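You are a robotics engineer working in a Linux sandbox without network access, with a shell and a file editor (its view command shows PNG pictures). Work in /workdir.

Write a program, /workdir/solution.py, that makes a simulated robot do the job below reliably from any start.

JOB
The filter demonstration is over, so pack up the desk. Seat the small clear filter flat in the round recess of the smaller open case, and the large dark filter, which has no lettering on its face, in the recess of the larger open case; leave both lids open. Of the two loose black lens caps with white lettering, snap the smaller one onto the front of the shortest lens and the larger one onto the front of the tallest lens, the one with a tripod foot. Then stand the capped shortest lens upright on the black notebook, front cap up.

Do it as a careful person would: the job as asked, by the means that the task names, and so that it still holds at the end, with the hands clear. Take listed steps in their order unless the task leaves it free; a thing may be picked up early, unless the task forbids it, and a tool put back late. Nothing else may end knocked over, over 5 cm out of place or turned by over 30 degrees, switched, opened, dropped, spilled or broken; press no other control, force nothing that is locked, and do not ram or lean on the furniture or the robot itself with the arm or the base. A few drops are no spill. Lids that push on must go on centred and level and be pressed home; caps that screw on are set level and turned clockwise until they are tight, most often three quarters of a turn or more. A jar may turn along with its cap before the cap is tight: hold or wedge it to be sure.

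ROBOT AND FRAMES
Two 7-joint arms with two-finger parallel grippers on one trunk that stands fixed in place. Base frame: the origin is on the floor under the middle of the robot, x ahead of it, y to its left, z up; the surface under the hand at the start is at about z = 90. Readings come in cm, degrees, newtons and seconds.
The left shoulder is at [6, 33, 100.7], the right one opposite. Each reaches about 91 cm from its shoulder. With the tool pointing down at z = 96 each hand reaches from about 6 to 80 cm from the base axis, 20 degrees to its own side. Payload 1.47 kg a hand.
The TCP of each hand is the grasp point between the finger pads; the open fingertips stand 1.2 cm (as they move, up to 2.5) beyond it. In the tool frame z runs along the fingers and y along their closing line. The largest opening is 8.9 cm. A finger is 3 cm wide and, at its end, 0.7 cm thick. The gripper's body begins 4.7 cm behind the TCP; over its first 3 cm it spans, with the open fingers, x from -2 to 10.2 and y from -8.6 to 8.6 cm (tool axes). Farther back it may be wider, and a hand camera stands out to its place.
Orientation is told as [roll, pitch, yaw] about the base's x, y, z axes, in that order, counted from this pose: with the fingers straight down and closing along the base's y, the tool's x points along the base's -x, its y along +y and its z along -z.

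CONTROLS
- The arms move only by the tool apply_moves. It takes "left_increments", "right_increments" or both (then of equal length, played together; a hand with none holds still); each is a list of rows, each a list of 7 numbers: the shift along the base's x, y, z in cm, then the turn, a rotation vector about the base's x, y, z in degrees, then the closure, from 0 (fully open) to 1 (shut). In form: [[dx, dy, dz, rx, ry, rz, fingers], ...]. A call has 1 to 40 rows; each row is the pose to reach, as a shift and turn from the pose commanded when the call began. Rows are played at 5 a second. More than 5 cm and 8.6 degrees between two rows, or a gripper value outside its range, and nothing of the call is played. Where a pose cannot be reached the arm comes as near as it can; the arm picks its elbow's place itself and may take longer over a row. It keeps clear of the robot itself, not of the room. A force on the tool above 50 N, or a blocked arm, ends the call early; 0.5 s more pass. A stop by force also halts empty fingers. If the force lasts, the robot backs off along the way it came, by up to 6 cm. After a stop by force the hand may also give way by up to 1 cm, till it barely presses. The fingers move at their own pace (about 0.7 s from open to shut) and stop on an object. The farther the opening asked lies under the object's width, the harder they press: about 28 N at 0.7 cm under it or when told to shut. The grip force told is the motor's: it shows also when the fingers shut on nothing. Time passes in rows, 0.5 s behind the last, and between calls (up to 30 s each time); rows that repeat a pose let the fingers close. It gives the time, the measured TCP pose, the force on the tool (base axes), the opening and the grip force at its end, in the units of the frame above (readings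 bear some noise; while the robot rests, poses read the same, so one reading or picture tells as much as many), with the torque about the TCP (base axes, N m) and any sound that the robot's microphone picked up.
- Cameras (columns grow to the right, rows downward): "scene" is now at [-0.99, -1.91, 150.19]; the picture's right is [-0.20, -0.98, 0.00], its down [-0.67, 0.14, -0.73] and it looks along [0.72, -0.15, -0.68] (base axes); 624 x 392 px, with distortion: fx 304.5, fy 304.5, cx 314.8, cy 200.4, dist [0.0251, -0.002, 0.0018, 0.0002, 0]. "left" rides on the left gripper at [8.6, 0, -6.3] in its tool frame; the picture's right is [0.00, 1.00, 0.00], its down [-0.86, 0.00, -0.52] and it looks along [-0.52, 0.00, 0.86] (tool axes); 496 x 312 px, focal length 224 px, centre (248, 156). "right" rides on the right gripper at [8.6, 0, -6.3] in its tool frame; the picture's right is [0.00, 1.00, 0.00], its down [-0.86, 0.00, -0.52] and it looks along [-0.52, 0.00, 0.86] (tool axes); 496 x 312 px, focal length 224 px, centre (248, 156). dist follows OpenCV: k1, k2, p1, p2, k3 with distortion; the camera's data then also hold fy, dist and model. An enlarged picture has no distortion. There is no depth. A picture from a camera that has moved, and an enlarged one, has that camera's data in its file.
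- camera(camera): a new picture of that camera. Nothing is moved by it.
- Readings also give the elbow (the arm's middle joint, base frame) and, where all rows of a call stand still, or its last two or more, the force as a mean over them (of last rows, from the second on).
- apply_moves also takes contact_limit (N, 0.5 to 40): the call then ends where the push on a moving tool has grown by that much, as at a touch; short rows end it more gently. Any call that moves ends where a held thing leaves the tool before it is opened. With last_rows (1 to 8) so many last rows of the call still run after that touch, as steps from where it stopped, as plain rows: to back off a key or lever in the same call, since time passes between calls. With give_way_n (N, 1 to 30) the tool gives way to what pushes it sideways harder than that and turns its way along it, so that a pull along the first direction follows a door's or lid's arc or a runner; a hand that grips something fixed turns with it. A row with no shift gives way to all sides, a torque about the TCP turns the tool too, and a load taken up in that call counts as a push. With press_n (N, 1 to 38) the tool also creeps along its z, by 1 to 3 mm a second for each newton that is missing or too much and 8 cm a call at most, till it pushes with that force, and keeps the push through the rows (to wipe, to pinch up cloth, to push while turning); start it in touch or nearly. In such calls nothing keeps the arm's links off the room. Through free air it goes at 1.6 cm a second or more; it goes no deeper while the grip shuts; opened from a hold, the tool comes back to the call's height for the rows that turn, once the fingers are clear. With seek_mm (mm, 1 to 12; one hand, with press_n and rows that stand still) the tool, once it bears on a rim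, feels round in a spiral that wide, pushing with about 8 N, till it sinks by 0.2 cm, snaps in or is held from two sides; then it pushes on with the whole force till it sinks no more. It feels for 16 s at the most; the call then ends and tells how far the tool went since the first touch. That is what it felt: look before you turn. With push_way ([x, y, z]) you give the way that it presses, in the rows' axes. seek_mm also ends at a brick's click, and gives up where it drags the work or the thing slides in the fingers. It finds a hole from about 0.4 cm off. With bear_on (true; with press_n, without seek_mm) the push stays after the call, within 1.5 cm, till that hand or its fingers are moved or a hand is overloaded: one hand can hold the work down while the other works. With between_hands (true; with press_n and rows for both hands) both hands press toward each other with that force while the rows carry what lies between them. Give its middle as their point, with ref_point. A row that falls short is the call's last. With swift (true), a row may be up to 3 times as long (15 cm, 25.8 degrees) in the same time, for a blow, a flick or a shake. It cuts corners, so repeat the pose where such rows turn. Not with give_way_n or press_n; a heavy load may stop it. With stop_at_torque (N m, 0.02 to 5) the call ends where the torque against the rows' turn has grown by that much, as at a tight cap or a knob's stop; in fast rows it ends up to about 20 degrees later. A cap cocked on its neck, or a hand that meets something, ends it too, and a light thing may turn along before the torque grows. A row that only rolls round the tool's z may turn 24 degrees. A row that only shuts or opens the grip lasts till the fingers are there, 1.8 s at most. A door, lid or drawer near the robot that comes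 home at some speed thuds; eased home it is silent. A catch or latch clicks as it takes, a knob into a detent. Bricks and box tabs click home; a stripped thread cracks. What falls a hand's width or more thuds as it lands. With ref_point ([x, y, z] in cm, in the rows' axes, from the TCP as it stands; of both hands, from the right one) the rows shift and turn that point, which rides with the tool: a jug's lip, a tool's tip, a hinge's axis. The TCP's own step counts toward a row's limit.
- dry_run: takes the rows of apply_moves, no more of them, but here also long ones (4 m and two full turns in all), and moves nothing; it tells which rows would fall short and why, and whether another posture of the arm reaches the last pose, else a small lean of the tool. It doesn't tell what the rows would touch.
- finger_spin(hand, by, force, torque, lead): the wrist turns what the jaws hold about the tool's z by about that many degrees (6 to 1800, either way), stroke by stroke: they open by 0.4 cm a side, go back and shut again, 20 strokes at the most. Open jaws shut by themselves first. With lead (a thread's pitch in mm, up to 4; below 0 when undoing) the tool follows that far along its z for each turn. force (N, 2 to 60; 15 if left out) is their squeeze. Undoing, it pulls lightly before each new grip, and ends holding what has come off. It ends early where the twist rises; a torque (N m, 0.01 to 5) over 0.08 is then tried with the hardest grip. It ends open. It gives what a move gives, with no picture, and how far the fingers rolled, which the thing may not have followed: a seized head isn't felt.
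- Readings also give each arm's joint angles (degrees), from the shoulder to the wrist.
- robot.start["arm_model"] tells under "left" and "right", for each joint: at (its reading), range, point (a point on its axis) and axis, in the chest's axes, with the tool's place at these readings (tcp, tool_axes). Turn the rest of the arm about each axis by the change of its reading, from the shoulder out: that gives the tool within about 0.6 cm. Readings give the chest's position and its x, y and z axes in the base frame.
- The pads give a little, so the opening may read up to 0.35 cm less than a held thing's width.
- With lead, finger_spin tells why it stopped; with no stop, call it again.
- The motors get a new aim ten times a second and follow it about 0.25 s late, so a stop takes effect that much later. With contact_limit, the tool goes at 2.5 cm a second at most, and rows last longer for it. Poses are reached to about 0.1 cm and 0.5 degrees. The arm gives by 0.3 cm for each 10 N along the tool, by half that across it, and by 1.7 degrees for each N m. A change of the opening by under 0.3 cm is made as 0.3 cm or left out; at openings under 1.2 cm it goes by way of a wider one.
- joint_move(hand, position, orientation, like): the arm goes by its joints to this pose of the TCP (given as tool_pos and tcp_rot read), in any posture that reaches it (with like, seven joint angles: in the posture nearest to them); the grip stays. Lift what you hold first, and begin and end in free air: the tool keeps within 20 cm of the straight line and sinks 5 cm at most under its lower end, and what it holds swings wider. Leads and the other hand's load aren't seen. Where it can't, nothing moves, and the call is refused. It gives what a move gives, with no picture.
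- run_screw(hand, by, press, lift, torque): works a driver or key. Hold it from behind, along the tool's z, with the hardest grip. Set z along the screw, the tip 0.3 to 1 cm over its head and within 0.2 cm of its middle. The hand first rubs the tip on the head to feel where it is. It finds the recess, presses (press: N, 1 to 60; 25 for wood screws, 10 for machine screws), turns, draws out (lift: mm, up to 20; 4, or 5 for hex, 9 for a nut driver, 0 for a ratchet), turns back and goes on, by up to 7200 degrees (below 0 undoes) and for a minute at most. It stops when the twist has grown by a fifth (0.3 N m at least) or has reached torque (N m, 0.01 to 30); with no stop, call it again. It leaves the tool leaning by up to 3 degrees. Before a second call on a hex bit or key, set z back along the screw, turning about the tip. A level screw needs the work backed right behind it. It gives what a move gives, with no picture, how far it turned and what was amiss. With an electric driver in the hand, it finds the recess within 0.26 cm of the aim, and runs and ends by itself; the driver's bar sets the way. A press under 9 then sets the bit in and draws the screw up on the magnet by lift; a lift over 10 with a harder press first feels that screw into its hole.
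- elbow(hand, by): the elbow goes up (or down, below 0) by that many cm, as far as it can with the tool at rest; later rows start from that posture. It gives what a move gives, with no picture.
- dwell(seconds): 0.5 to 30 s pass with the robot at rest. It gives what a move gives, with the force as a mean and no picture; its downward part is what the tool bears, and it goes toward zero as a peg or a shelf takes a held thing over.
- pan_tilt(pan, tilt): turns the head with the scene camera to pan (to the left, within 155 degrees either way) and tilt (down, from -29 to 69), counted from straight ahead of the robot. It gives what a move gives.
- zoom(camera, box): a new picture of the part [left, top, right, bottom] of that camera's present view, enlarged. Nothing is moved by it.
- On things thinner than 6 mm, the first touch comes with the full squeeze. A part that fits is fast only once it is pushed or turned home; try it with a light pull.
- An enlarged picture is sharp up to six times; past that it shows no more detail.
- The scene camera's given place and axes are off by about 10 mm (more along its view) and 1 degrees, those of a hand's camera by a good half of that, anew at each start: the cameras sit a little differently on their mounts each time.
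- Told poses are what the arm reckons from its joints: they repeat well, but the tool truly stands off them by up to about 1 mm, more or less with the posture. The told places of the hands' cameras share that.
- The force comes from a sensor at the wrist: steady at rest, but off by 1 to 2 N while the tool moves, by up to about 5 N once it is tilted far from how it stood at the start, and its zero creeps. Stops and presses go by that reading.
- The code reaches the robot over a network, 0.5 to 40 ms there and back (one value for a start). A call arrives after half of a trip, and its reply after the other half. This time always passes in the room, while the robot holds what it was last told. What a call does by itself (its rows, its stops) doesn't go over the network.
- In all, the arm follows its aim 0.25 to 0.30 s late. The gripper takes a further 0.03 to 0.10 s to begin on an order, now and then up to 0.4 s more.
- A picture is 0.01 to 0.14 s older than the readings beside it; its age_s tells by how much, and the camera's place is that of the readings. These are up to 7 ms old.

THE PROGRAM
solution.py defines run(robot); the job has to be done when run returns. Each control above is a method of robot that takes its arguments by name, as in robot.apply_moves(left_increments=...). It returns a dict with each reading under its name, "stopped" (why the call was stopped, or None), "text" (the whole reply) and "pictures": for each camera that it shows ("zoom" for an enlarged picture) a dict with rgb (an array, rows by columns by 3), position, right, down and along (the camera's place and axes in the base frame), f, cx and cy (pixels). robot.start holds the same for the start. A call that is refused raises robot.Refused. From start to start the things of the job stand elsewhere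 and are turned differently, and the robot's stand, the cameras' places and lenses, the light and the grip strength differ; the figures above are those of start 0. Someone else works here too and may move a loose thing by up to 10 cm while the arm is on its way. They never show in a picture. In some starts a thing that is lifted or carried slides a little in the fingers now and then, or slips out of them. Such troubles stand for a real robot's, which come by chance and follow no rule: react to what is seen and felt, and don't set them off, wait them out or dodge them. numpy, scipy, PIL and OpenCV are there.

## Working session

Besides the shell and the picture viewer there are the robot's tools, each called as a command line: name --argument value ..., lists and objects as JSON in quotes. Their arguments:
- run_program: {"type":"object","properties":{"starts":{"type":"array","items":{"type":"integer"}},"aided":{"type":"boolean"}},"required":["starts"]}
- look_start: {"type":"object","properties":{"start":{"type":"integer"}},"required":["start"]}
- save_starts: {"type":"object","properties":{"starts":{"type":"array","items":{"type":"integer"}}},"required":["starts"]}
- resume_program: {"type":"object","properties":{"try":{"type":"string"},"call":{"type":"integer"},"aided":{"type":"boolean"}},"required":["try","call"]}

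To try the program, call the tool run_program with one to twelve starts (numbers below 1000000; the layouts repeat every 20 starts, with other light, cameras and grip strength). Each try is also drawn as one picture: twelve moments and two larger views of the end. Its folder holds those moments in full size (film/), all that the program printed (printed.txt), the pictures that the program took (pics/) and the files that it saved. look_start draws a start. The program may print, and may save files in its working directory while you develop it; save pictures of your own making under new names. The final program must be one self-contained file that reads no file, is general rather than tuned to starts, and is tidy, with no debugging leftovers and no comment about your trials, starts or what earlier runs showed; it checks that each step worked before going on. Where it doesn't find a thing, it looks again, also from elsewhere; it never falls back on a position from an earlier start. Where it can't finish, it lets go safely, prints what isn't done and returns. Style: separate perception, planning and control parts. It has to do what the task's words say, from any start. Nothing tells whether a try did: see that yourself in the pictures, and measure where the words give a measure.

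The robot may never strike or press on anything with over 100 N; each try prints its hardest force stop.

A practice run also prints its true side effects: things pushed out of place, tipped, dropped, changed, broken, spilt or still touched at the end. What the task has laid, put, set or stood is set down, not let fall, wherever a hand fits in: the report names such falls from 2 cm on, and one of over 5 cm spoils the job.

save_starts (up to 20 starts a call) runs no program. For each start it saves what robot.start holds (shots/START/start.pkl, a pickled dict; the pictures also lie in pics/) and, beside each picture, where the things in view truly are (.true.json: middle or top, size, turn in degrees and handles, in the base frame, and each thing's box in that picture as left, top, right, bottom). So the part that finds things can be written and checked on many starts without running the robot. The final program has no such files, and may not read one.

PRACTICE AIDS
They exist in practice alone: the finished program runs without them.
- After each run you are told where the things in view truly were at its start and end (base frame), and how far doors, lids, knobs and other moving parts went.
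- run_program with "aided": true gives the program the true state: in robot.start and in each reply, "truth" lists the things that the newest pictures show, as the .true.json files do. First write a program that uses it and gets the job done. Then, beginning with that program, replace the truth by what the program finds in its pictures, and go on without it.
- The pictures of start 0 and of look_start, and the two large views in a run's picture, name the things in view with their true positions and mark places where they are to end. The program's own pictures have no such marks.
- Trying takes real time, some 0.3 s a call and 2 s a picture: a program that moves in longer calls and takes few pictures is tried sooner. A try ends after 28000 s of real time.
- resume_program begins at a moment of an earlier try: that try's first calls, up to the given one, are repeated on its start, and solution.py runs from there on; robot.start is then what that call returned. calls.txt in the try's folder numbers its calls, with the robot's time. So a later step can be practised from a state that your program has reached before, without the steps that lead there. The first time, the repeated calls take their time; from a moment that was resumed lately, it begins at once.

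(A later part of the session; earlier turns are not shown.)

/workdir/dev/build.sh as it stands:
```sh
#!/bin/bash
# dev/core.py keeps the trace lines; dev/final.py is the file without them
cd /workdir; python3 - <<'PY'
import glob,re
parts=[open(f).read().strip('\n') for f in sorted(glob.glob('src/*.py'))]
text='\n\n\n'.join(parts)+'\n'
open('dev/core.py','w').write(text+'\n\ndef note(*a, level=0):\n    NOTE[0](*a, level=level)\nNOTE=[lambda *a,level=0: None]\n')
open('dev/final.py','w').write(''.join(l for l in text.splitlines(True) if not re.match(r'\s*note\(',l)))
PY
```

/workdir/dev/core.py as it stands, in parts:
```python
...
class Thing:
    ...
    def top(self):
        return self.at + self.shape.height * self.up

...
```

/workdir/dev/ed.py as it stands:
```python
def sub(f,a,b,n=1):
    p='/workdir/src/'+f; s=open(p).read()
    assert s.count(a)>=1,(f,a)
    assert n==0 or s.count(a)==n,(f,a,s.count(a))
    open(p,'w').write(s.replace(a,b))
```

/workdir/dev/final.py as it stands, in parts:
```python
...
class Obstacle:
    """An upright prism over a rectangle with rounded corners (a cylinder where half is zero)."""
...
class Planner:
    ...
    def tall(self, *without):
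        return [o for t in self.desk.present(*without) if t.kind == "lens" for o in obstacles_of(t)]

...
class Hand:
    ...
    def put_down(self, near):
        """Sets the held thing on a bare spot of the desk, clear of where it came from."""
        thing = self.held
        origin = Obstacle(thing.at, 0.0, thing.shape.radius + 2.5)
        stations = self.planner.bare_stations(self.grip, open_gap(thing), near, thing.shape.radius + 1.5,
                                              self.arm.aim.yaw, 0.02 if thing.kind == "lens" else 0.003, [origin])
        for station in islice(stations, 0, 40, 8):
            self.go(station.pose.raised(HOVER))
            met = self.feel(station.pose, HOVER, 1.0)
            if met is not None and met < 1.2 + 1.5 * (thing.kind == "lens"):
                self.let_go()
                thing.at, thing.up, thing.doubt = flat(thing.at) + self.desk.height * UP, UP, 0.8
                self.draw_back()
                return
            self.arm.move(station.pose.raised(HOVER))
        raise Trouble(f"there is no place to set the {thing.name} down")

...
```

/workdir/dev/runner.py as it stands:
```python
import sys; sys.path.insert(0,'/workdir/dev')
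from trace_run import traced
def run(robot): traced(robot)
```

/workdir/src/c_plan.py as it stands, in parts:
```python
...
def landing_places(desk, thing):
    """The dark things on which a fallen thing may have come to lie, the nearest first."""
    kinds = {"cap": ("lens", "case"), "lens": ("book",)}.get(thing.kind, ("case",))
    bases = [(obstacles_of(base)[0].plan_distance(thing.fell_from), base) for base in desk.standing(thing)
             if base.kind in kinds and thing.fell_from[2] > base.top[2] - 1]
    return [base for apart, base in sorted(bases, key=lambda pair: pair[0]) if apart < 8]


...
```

resume_program --try "065_start2008" --call 765 --aided true

```text
start 2008: the program ran to its end; ended at 1226 s after 3 calls; force stops 0; side effects: none; picture: runs/068_start2008/film.png
truly, at the start (base frame, cm): 58mm UV filter middle [38.0, 14.7, 90.3], turned 99.0 degrees; 58mm UV filter case top [67.1, 19.5, 90.3], turned 164.0 degrees; 77mm polarizing filter middle [34.0, -3.0, 90.2], turned -90.0 degrees; 77mm polarizing filter case top [49.0, -3.0, 90.3], turned 90.0 degrees; standard prime lens middle [43.0, -16.0, 93.6], turned -90.0 degrees; telephoto zoom lens middle [47.0, 25.0, 101.5], turned -90.0 degrees; standard prime rear cap middle [43.0, -16.0, 90.7], turned -90.0 degrees; notebook middle [47.0, -33.0, 90.6], turned -90.0 degrees; telephoto lens focus ring middle [47.0, 25.0, 107.3], turned to 0.0 degrees (shut 0.0, open 110.0); telephoto lens zoom ring middle [47.0, 25.0, 102.5], turned to 0.0 degrees (shut 0.0, open 80.0); tripod collar middle [47.0, 23.6, 97.2], turned to 0.0 degrees (shut 0.0, open 90.0); standard lens focus ring middle [43.0, -16.0, 94.9], turned to 0.0 degrees (shut 0.0, open 110.0); telephoto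 zoom front cap middle [33.0, 25.0, 90.4], turned -90.0 degrees; standard prime front cap middle [32.0, -19.0, 90.4], turned -90.0 degrees; telephoto zoom rear cap middle [47.0, 25.0, 90.7], turned -90.0 degrees; 77mm polarizer ring middle [34.0, -3.0, 90.6], turned to -0.0 degrees (shut 0.0, open 360.0)
truly, at the end (base frame, cm): 58mm UV filter middle [67.1, 19.5, 90.7], turned 146.0 degrees; 58mm UV filter case top [67.1, 19.5, 90.3], turned 164.0 degrees; 77mm polarizing filter middle [49.0, -2.7, 90.5], turned -76.0 degrees; 77mm polarizing filter case top [49.1, -2.8, 90.3], turned 89.0 degrees; standard prime lens middle [43.0, -15.9, 93.6], turned -90.0 degrees; telephoto zoom lens middle [47.0, 25.0, 101.5], turned -90.0 degrees; standard prime rear cap middle [43.0, -15.9, 90.7], turned -90.0 degrees; notebook middle [47.0, -33.0, 90.6], turned -90.0 degrees; telephoto lens focus ring middle [47.0, 25.0, 107.3], turned to 0.0 degrees (shut 0.0, open 110.0); telephoto lens zoom ring middle [47.0, 25.0, 102.5], turned to 0.0 degrees (shut 0.0, open 80.0); tripod collar middle [47.0, 23.6, 97.2], turned to 0.0 degrees (shut 0.0, open 90.0); telephoto zoom front cap middle [37.8, 25.5, 90.4], turned -81.0 degrees; telephoto zoom rear cap middle [47.0, 25.0, 90.7], turned -90.0 degrees; 58mm UV filter case middle [67.1, 19.5, 90.4], turned 164.0 degrees; 58mm UV filter case lid middle [69.2, 27.1, 90.5], turned to 175.0 degrees (shut 0.0, open 175.0); 77mm polarizer ring middle [49.0, -2.7, 90.9], turned to -8.2 degrees (shut 0.0, open 360.0)
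truly, parts that move: telephoto lens focus ring turns from 0 (shut) to 110 (open) degrees: 0 at the start, 0 to 0 on the way, 0 at the end; telephoto lens zoom ring turns from 0 (shut) to 80 (open) degrees: 0 at the start, 0 to 0 on the way, 0 at the end; tripod collar turns from 0 (shut) to 90 (open) degrees: 0 at the start, 0 to 0 on the way, 0 at the end; standard lens focus ring turns from 0 (shut) to 110 (open) degrees: 0 at the start, 0 to 0 on the way, 0 at the end; 77mm polarizer ring turns from 0 (shut) to 360 (open) degrees: -0 at the start, -8.2 to -0 on the way, -8.2 at the end; 77mm polarizing filter case lid turns from 0 (shut) to 175 (open) degrees: 175 at the start, 175 to 175 on the way, 175 at the end; 58mm neutral density filter case lid turns from 0 (shut) to 175 (open) degrees: -0 at the start, -0 to -0 on the way, -0 at the end; 58mm polarizing filter case lid turns from 0 (shut) to 175 (open) degrees: -0 at the start, -0 to -0 on the way, -0 at the end
Pose(at=array([ 37.64,  26.9 , 122.99]), yaw=np.float64(137.5000872665069), up=array([-2.46591584e-03, -1.07666092e-04,  9.99996954e-01]))
1226s #1 seen large cap 0.65 [37.84 25.45 90.  ] 0 MOVED
1226s #1 double spare lens [47.  25.4 90. ]
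Traceback (most recent call last):
  File "/workdir/dev/trace_run.py", line 40, in traced
    try: (main or full_run)(rec)
         ~~~~~~~~~~~~~~~~~~^^^^^
  File "solution.py", line 18, in main
    J.attempt(J.put,cap,tl); J.use(None); J.head.zoom(); print(J.reasons)
    ~~~~~~~~~^^^^^^^^^^^^^^
  File "/workdir/dev/core.py", line 2330, in attempt
    step(*things)
    ~~~~^^^^^^^^^
  File "/workdir/dev/core.py", line 2289, in put
    self.lay_flat(thing)
    ~~~~~~~~~~~~~^^^^^^^
  File "/workdir/dev/core.py", line 2232, in lay_flat
    if hand.take_off(thing, base):
       ~~~~~~~~~~~~~^^^^^^^^^^^^^
  File "/workdir/dev/core.py", line 1879, in take_off
    at = self.find_on(thing, base)
  File "/workdir/dev/core.py", line 1862, in find_on
    desk, seat = self.desk, seat_of(base)[0]
                            ~~~~~~~^^^^^^
  File "/workdir/dev/core.py", line 1126, in seat_of
    return host.at + height * host.up, host.up
           ~~~~~~~~^~~~~~~~~~~~~~~~~~
TypeError: unsupported operand type(s) for +: 'NoneType' and 'float'

cpu 0 pics 1
```

```bash
cd /workdir/dev; PYTHONPATH=. python3 - <<'E'
from ed import sub
sub('c_plan.py','''             if base.kind in kinds and thing.fell_from[2] > base.top[2] - 1]''','''             if base.kind in kinds and base.name != "spare lens" and thing.fell_from[2] > base.top[2] - 1]''')
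E
cd ..; bash dev/build.sh
```

```text
(no output)
```

resume_program --try "065_start2008" --call 765 --aided true

```text
start 2008: the program ran to its end; ended at 1451 s after 142 calls; force stops 0; side effects: none; picture: runs/069_start2008/film.png
truly, at the start (base frame, cm): 58mm UV filter middle [38.0, 14.7, 90.3], turned 99.0 degrees; 58mm UV filter case top [67.1, 19.5, 90.3], turned 164.0 degrees; 77mm polarizing filter middle [34.0, -3.0, 90.2], turned -90.0 degrees; 77mm polarizing filter case top [49.0, -3.0, 90.3], turned 90.0 degrees; standard prime lens middle [43.0, -16.0, 93.6], turned -90.0 degrees; telephoto zoom lens middle [47.0, 25.0, 101.5], turned -90.0 degrees; standard prime rear cap middle [43.0, -16.0, 90.7], turned -90.0 degrees; notebook middle [47.0, -33.0, 90.6], turned -90.0 degrees; telephoto lens focus ring middle [47.0, 25.0, 107.3], turned to 0.0 degrees (shut 0.0, open 110.0); telephoto lens zoom ring middle [47.0, 25.0, 102.5], turned to 0.0 degrees (shut 0.0, open 80.0); tripod collar middle [47.0, 23.6, 97.2], turned to 0.0 degrees (shut 0.0, open 90.0); standard lens focus ring middle [43.0, -16.0, 94.9], turned to 0.0 degrees (shut 0.0, open 110.0); telephoto zoom front cap middle [33.0, 25.0, 90.4], turned -90.0 degrees; standard prime front cap middle [32.0, -19.0, 90.4], turned -90.0 degrees; telephoto zoom rear cap middle [47.0, 25.0, 90.7], turned -90.0 degrees; 77mm polarizer ring middle [34.0, -3.0, 90.6], turned to -0.0 degrees (shut 0.0, open 360.0)
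truly, at the end (base frame, cm): 58mm UV filter middle [67.1, 19.5, 90.7], turned 146.0 degrees; 58mm UV filter case top [67.1, 19.5, 90.3], turned 164.0 degrees; 77mm polarizing filter middle [49.0, -2.7, 90.5], turned -76.0 degrees; 77mm polarizing filter case top [49.1, -2.8, 90.3], turned 89.0 degrees; standard prime lens middle [43.0, -15.9, 93.6], turned -90.0 degrees; telephoto zoom lens middle [47.0, 25.0, 101.5], turned -90.0 degrees; standard prime rear cap middle [43.0, -15.9, 90.7], turned -90.0 degrees; notebook middle [47.0, -33.0, 90.6], turned -90.0 degrees
truly, parts that move: telephoto lens focus ring turns from 0 (shut) to 110 (open) degrees: 0 at the start, 0 to 0 on the way, 0 at the end; telephoto lens zoom ring turns from 0 (shut) to 80 (open) degrees: 0 at the start, 0 to 0 on the way, 0 at the end; tripod collar turns from 0 (shut) to 90 (open) degrees: 0 at the start, 0 to 0 on the way, 0 at the end; standard lens focus ring turns from 0 (shut) to 110 (open) degrees: 0 at the start, 0 to 0 on the way, 0 at the end; 77mm polarizer ring turns from 0 (shut) to 360 (open) degrees: -0 at the start, -8.2 to -0 on the way, -8.2 at the end; 58mm UV filter case lid turns from 0 (shut) to 175 (open) degrees: 175 at the start, 175 to 175 on the way, 175 at the end; telephoto zoom focus switch slides from 0 (shut) to 4 (open) mm: 0 at the start, 0 to 0 on the way, 0 at the end; 77mm polarizing filter case lid turns from 0 (shut) to 175 (open) degrees: 175 at the start, 175 to 175 on the way, 175 at the end
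4125e-05,  9.99999991e-01]), yaw=270.0, foot_votes=array([-1.88361079e+00, -1.93691012e+00, -2.01498124e+00, -2.08347487e+00,
       -2.14478078e+00, -2.20630449e+00, -2.22849199e+00, -2.22813258e+00,
       -2.24190065e+00, -2.27153996e+00, -2.28348404e+00, -2.27155674e+00,
       -2.27776289e+00, -2.28349152e+00, -2.26558005e+00, -2.25116802e+00,
       -2.24370071e+00, -2.27217088e+00, -2.37420907e+00, -2.52446157e+00,
       -2.65861318e+00, -2.73195869e+00, -2.78797019e+00, -2.91507515e+00,
       -3.03102988e+00, -3.07922643e+00, -3.10206984e+00, -3.13578171e+00,
       -3.15466858e+00, -3.14277302e+00, -3.14177405e+00, -3.18909124e+00,
       -3.22194433e+00, -3.21599375e+00, -3.22796756e+00, -3.25258309e+00,
       -3.25065327e+00, -3.24987075e+00, -3.28922939e+00, -3.31732866e+00,
       -3.29619575e+00, -3.24215657e+00, -3.20679638e+00, -3.21178633e+00,
       -3.22639057e+00, -3.21270749e+00, -3.15748802e+00, -3.06349087e+00,
       -2.88855019e+00, -2.62575124e+00, -2.30096929e+00, -1.96156481e+00,
       -1.58171580e+00, -1.14290398e+00, -6.95023555e-01, -2.73209673e-01,
        9.40661837e-02,  3.34332900e-01,  4.25648533e-01,  4.34063405e-01,
        3.87990847e-01,  2.53195093e-01,  8.21184775e-03, -3.42565150e-01,
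       -7.77435258e-01, -1.24309196e+00, -1.70276230e+00, -2.15781742e+00,
       -2.57123367e+00, -2.92498101e+00, -3.20927572e+00, -3.39690876e+00,
       -3.51188934e+00, -3.60755229e+00, -3.68830806e+00, -3.74560112e+00,
       -3.78623736e+00, -3.80815539e+00, -3.83926547e+00, -3.88353598e+00,
       -3.89243826e+00, -3.75130296e+00, -3.34299484e+00, -2.64770052e+00,
       -1.70229962e+00, -6.74361240e-01,  2.56948224e-01,  1.19259839e+00,
        2.22003672e+00,  3.01765791e+00,  6.21170440e+00,  2.76938230e+00,
        2.02982740e+00,  1.26531743e+00,  4.97656999e-01, -1.34154953e-01,
       -7.57709142e-01, -1.40456619e+00, -1.71598817e+00, -1.70336000e+00,
       -1.51255463e+00, -1.24060337e+00, -9.94504828e-01, -7.32361142e-01,
       -4.54128942e-01, -2.07179815e-01,  4.21613455e-03,  1.40662700e-01,
        1.64687186e-01,  6.93868399e-02, -9.64307040e-02, -2.96016686e-01,
       -5.52683614e-01, -8.11490208e-01, -1.02910361e+00, -1.27048558e+00,
       -1.50360972e+00, -1.67007689e+00, -1.78574646e+00, -1.84864944e+00]), doubt=0.1, slid=array([0., 0., 0.]), held=False, lost=False, fell_from=None, face_down=False, host=None)): Trouble('neither hand could take the large cap straight to the tall lens')}
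cpu 4 pics 22
```

```bash
cd /workdir; grep -v -E ' (seen|foot|settled|recognise|press) ' runs/069_start2008/trace.txt | cut -c1-200
```

```text
1226s #1 double spare lens [47.  25.4 90. ]
1227s #1 go left [((42.1), (26.0), (124.0), 169), ((46.4), (26.9), (124.0), 109), ((46.4), (26.9), (121.6), 109)]
1231s #2 go left [((46.4), (26.9), (121.6), 109), ((45.7), (23.5), (121.6), 229), ((45.7), (23.5), (121.6), 229)]
1236s #3 lettered [-0.05 -0.18] [[45.6, 22.8, 111.9], [46.8, 23.6, 111.9]]
1236s #3 lettered [ 0.03 -0.23] [[48.2, 28.1, 111.9], [47.8, 27.7, 111.9]]
1236s #3 on top large cap [37.8 25.5 t0 z90.0 y-81.0] tall lens None
1241s #4 go left [((32.5), (28.0), (123.0), 227), ((32.1), (28.1), (123.0), 227), ((32.1), (28.1), (99.7), 227)]
1244s #5 go left [((32.1), (28.1), (118.0), 227), ((31.4), (25.6), (118.0), 107), ((31.4), (25.6), (99.7), 107)]
1251s #6 measured large cap [37.8 25.5 t0 z90.0 y-81.0] (-0.02,-0.02,89.97 t0.6 s1.00 v1.00) (-0.03,-0.02,89.98 t0.0 s1.00 v1.00)
1251s #6 yaw large cap [37.8 25.5 t0 z90.0 y-81.0] 0.00
1251s #6 go left [((31.4), (25.6), (123.0), 107), ((31.9), (25.5), (123.0), 107), ((31.9), (25.5), (123.0), 107)]
1256s #7 go left [((42.1), (26.0), (124.0), 169), ((46.4), (26.9), (124.0), 109), ((46.4), (26.9), (121.2), 109)]
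1261s #8 go left [((46.4), (26.9), (121.2), 109), ((45.7), (23.4), (121.2), 229), ((45.7), (23.4), (121.2), 229)]
1266s #9 measured tall lens [47.0 25.0 t0 z90.8 y-90.0] (-0.04,-0.06,90.01 t0.1 s0.91 v1.00) (-0.01,-0.06,90.01 t0.0 s0.89 v1.00)
1266s #9 yaw tall lens [47.0 25.0 t0 z90.8 y-90.0] 270.00
1266s #9 go left [((45.7), (23.4), (123.0), 229), ((40.8), (24.6), (123.0), 229), ((40.8), (24.6), (123.0), 229)]
1273s #10 go left [((31.9), (25.5), (123.0), 107), ((31.4), (25.7), (123.0), 107), ((31.4), (25.7), (99.7), 107)]
1276s #11 go left [((31.4), (25.7), (118.0), 107), ((32.1), (28.2), (118.0), 227), ((32.1), (28.2), (99.7), 227)]
1283s #12 measured large cap [37.8 25.5 t0 z90.0 y-81.0] (-0.03,0.02,89.97 t0.7 s1.00 v1.00) (-0.04,0.01,89.98 t0.0 s1.00 v1.00)
1283s #12 yaw large cap [37.8 25.5 t0 z90.0 y-81.0] 0.00
1283s #12 plan large cap left (merit 2.71 yaw 7 lean 22)
1284s #12 go left [((32.1), (28.2), (118.0), 227), ((33.8), (25.0), (118.0), 7), ((33.8), (25.0), (97.7), 7)]
1295s #13 confirmed large cap [37.8 25.5 t0 z90.0 y-81.0] (-0.04,-0.00,89.97 t0.0 s1.00 v1.00)
1296s #13 go left [((33.8), (25.0), (97.7), 7), ((36.9), (25.4), (97.7), 7), ((36.9), (25.4), (95.4), 7)]
1304s #13 desk touch 0.00
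1306s #13 gripped large cap left 7.92 22.8
1308s #13 go left [((38.0), (17.5), (95.4), -2), ((40.8), (10.6), (96.7), 80), ((56.8), (10.3), (97.2), 67), ((55.7), (18.6), (95.4), 154)]
1330s #13 put down large cap [54.9 18.9 t0 z90.0 y66.0] [54.9 18.8 90. ] -0.04
1332s #13 TROUBLE neither hand could take the large cap straight to the tall lens
1332s #13 go left [((58.9), (22.6), (101.1), 144), ((49.2), (20.4), (123.0), 154)]
1337s #14 go left [((42.1), (25.9), (124.0), 169), ((46.3), (26.8), (124.0), 109), ((46.3), (26.8), (121.2), 109)]
1342s #15 go left [((46.3), (26.8), (121.2), 109), ((45.7), (23.4), (121.2), 229), ((45.7), (23.4), (121.2), 229)]
1347s #16 measured tall lens [47.0 25.0 t0 z90.8 y-90.0] (-0.22,0.01,90.03 t0.6 s0.88 v1.00) (-0.01,-0.04,90.02 t0.0 s0.88 v1.00)
1347s #16 yaw tall lens [47.0 25.0 t0 z90.8 y-90.0] 270.00
1347s #16 go left [((45.7), (23.4), (123.0), 229), ((40.8), (24.6), (123.0), 229), ((40.8), (24.6), (123.0), 229)]
1355s #17 go left [((55.9), (14.9), (117.4), 104), ((55.9), (14.9), (99.7), 104)]
1357s #18 go left [((55.9), (14.9), (99.7), 104), ((57.6), (13.1), (99.7), 224), ((57.6), (13.1), (99.6), 224)]
1363s #19 measured large cap [54.9 18.9 t0 z90.0 y66.0] (-0.04,-0.06,89.94 t0.7 s0.99 v1.00) (-0.02,-0.08,89.99 t0.0 s1.00 v1.00)
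1363s #19 yaw large cap [54.9 18.9 t0 z90.0 y66.0] 0.00
1363s #19 plan large cap left (merit 2.47 yaw 144 lean 14)
1364s #19 go left [((57.6), (13.1), (99.6), 224), ((58.1), (16.5), (99.6), 144), ((58.1), (16.5), (97.7), 144)]
1368s #20 confirmed large cap [54.9 18.9 t0 z90.0 y66.0] (0.02,-0.06,89.98 t0.0 s0.96 v1.00)
1369s #20 go left [((58.1), (16.5), (97.7), 144), ((55.0), (18.8), (97.7), 144), ((55.0), (18.8), (95.5), 144)]
1376s #20 desk touch -0.02
1378s #20 gripped large cap left 7.92 23.5
1380s #20 go left [((59.6), (13.8), (100.8), 141), ((44.8), (4.6), (116.9), 149), ((45.3), (26.0), (117.7), 149)]
1386s #21 confirmed tall lens [47.0 25.0 t0 z90.8 y-90.0] (-0.01,-0.03,90.02 t0.0 s0.80 v0.56)
1386s #21 go left [((45.3), (26.0), (117.7), 149), ((47.1), (24.9), (117.7), 149), ((47.1), (24.9), (117.4), 149)]
1388s #21    true-grip [0.03 0.   0.01] tilt 0
1410s #21 touches large cap [[-0.03, -0.02, 0.13], [-0.23, 0.1, 0.26], [-0.13, -0.17, 0.26], [0.25, -0.07, 0.27], [0.11, 0.17, 0.23]] -> [-0.03 -0.02  0.13]
1426s #21 touch down 0.20 0.19 -0.02
1443s #21 pressed large cap [47.0 25.0 t0 z112.0 y71.0] 20 snap None 0.16 tall lens [47.0 25.0 t0 z90.8 y-90.0]
1444s #21 go left [((47.7), (24.5), (123.0), 149), ((42.8), (25.5), (123.0), 149), ((42.8), (25.5), (123.0), 149)]
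END clear filter: [0.  0.  0.3] t0/0 z[90.3, 91.0] | dark filter: [0.  0.1 0.1] t0/0 z[90.3, 90.8] | small cap ? | large cap: [ 0.   0.  10.8] t0/0 z[112.0, 112.7] | short lens: [-4.  17.1  3. ] t0/0 
```

```bash
cd /workdir/dev; PYTHONPATH=. python3 - <<'E'
from ed import sub
sub('e_hand.py','''        """Sets the held thing on a bare spot of the desk, clear of where it came from."""
        thing = self.held
        origin = Obstacle(thing.at, 0.0, thing.shape.radius + 2.5)
''','''        """Sets the held thing on a bare spot of the desk, clear of where it came from and of the lenses."""
        thing = self.held
        shun = [Obstacle(thing.at, 0.0, thing.shape.radius + 2.5)]
        shun += [replace(obstacle, radius=obstacle.radius + 3.0) for obstacle in self.planner.tall()]
''')
sub('e_hand.py','''0.02 if thing.kind == "lens" else 0.003, [origin])''','''0.02 if thing.kind == "lens" else 0.003, shun)''')
E
cd ..; bash dev/build.sh; python3 dev/lint.py dev/final.py; cp dev/runner.py solution.py; cat dev/b.sh
```

```text
unused def run 2320
undefined set()
#!/bin/bash
W=${W:-260} /workdir/dev/brief.sh $1 "${2:-TROUBLE|END|probe|pressed|fell|put down|on top|slide}" | sed 's/; the commanded pose.*//; s/clear filter/CF/g; s/dark filter/DF/g; s/ arm did not arrive: stopped in row//; s/  */ /g; s#/workdir/runs/##'
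```

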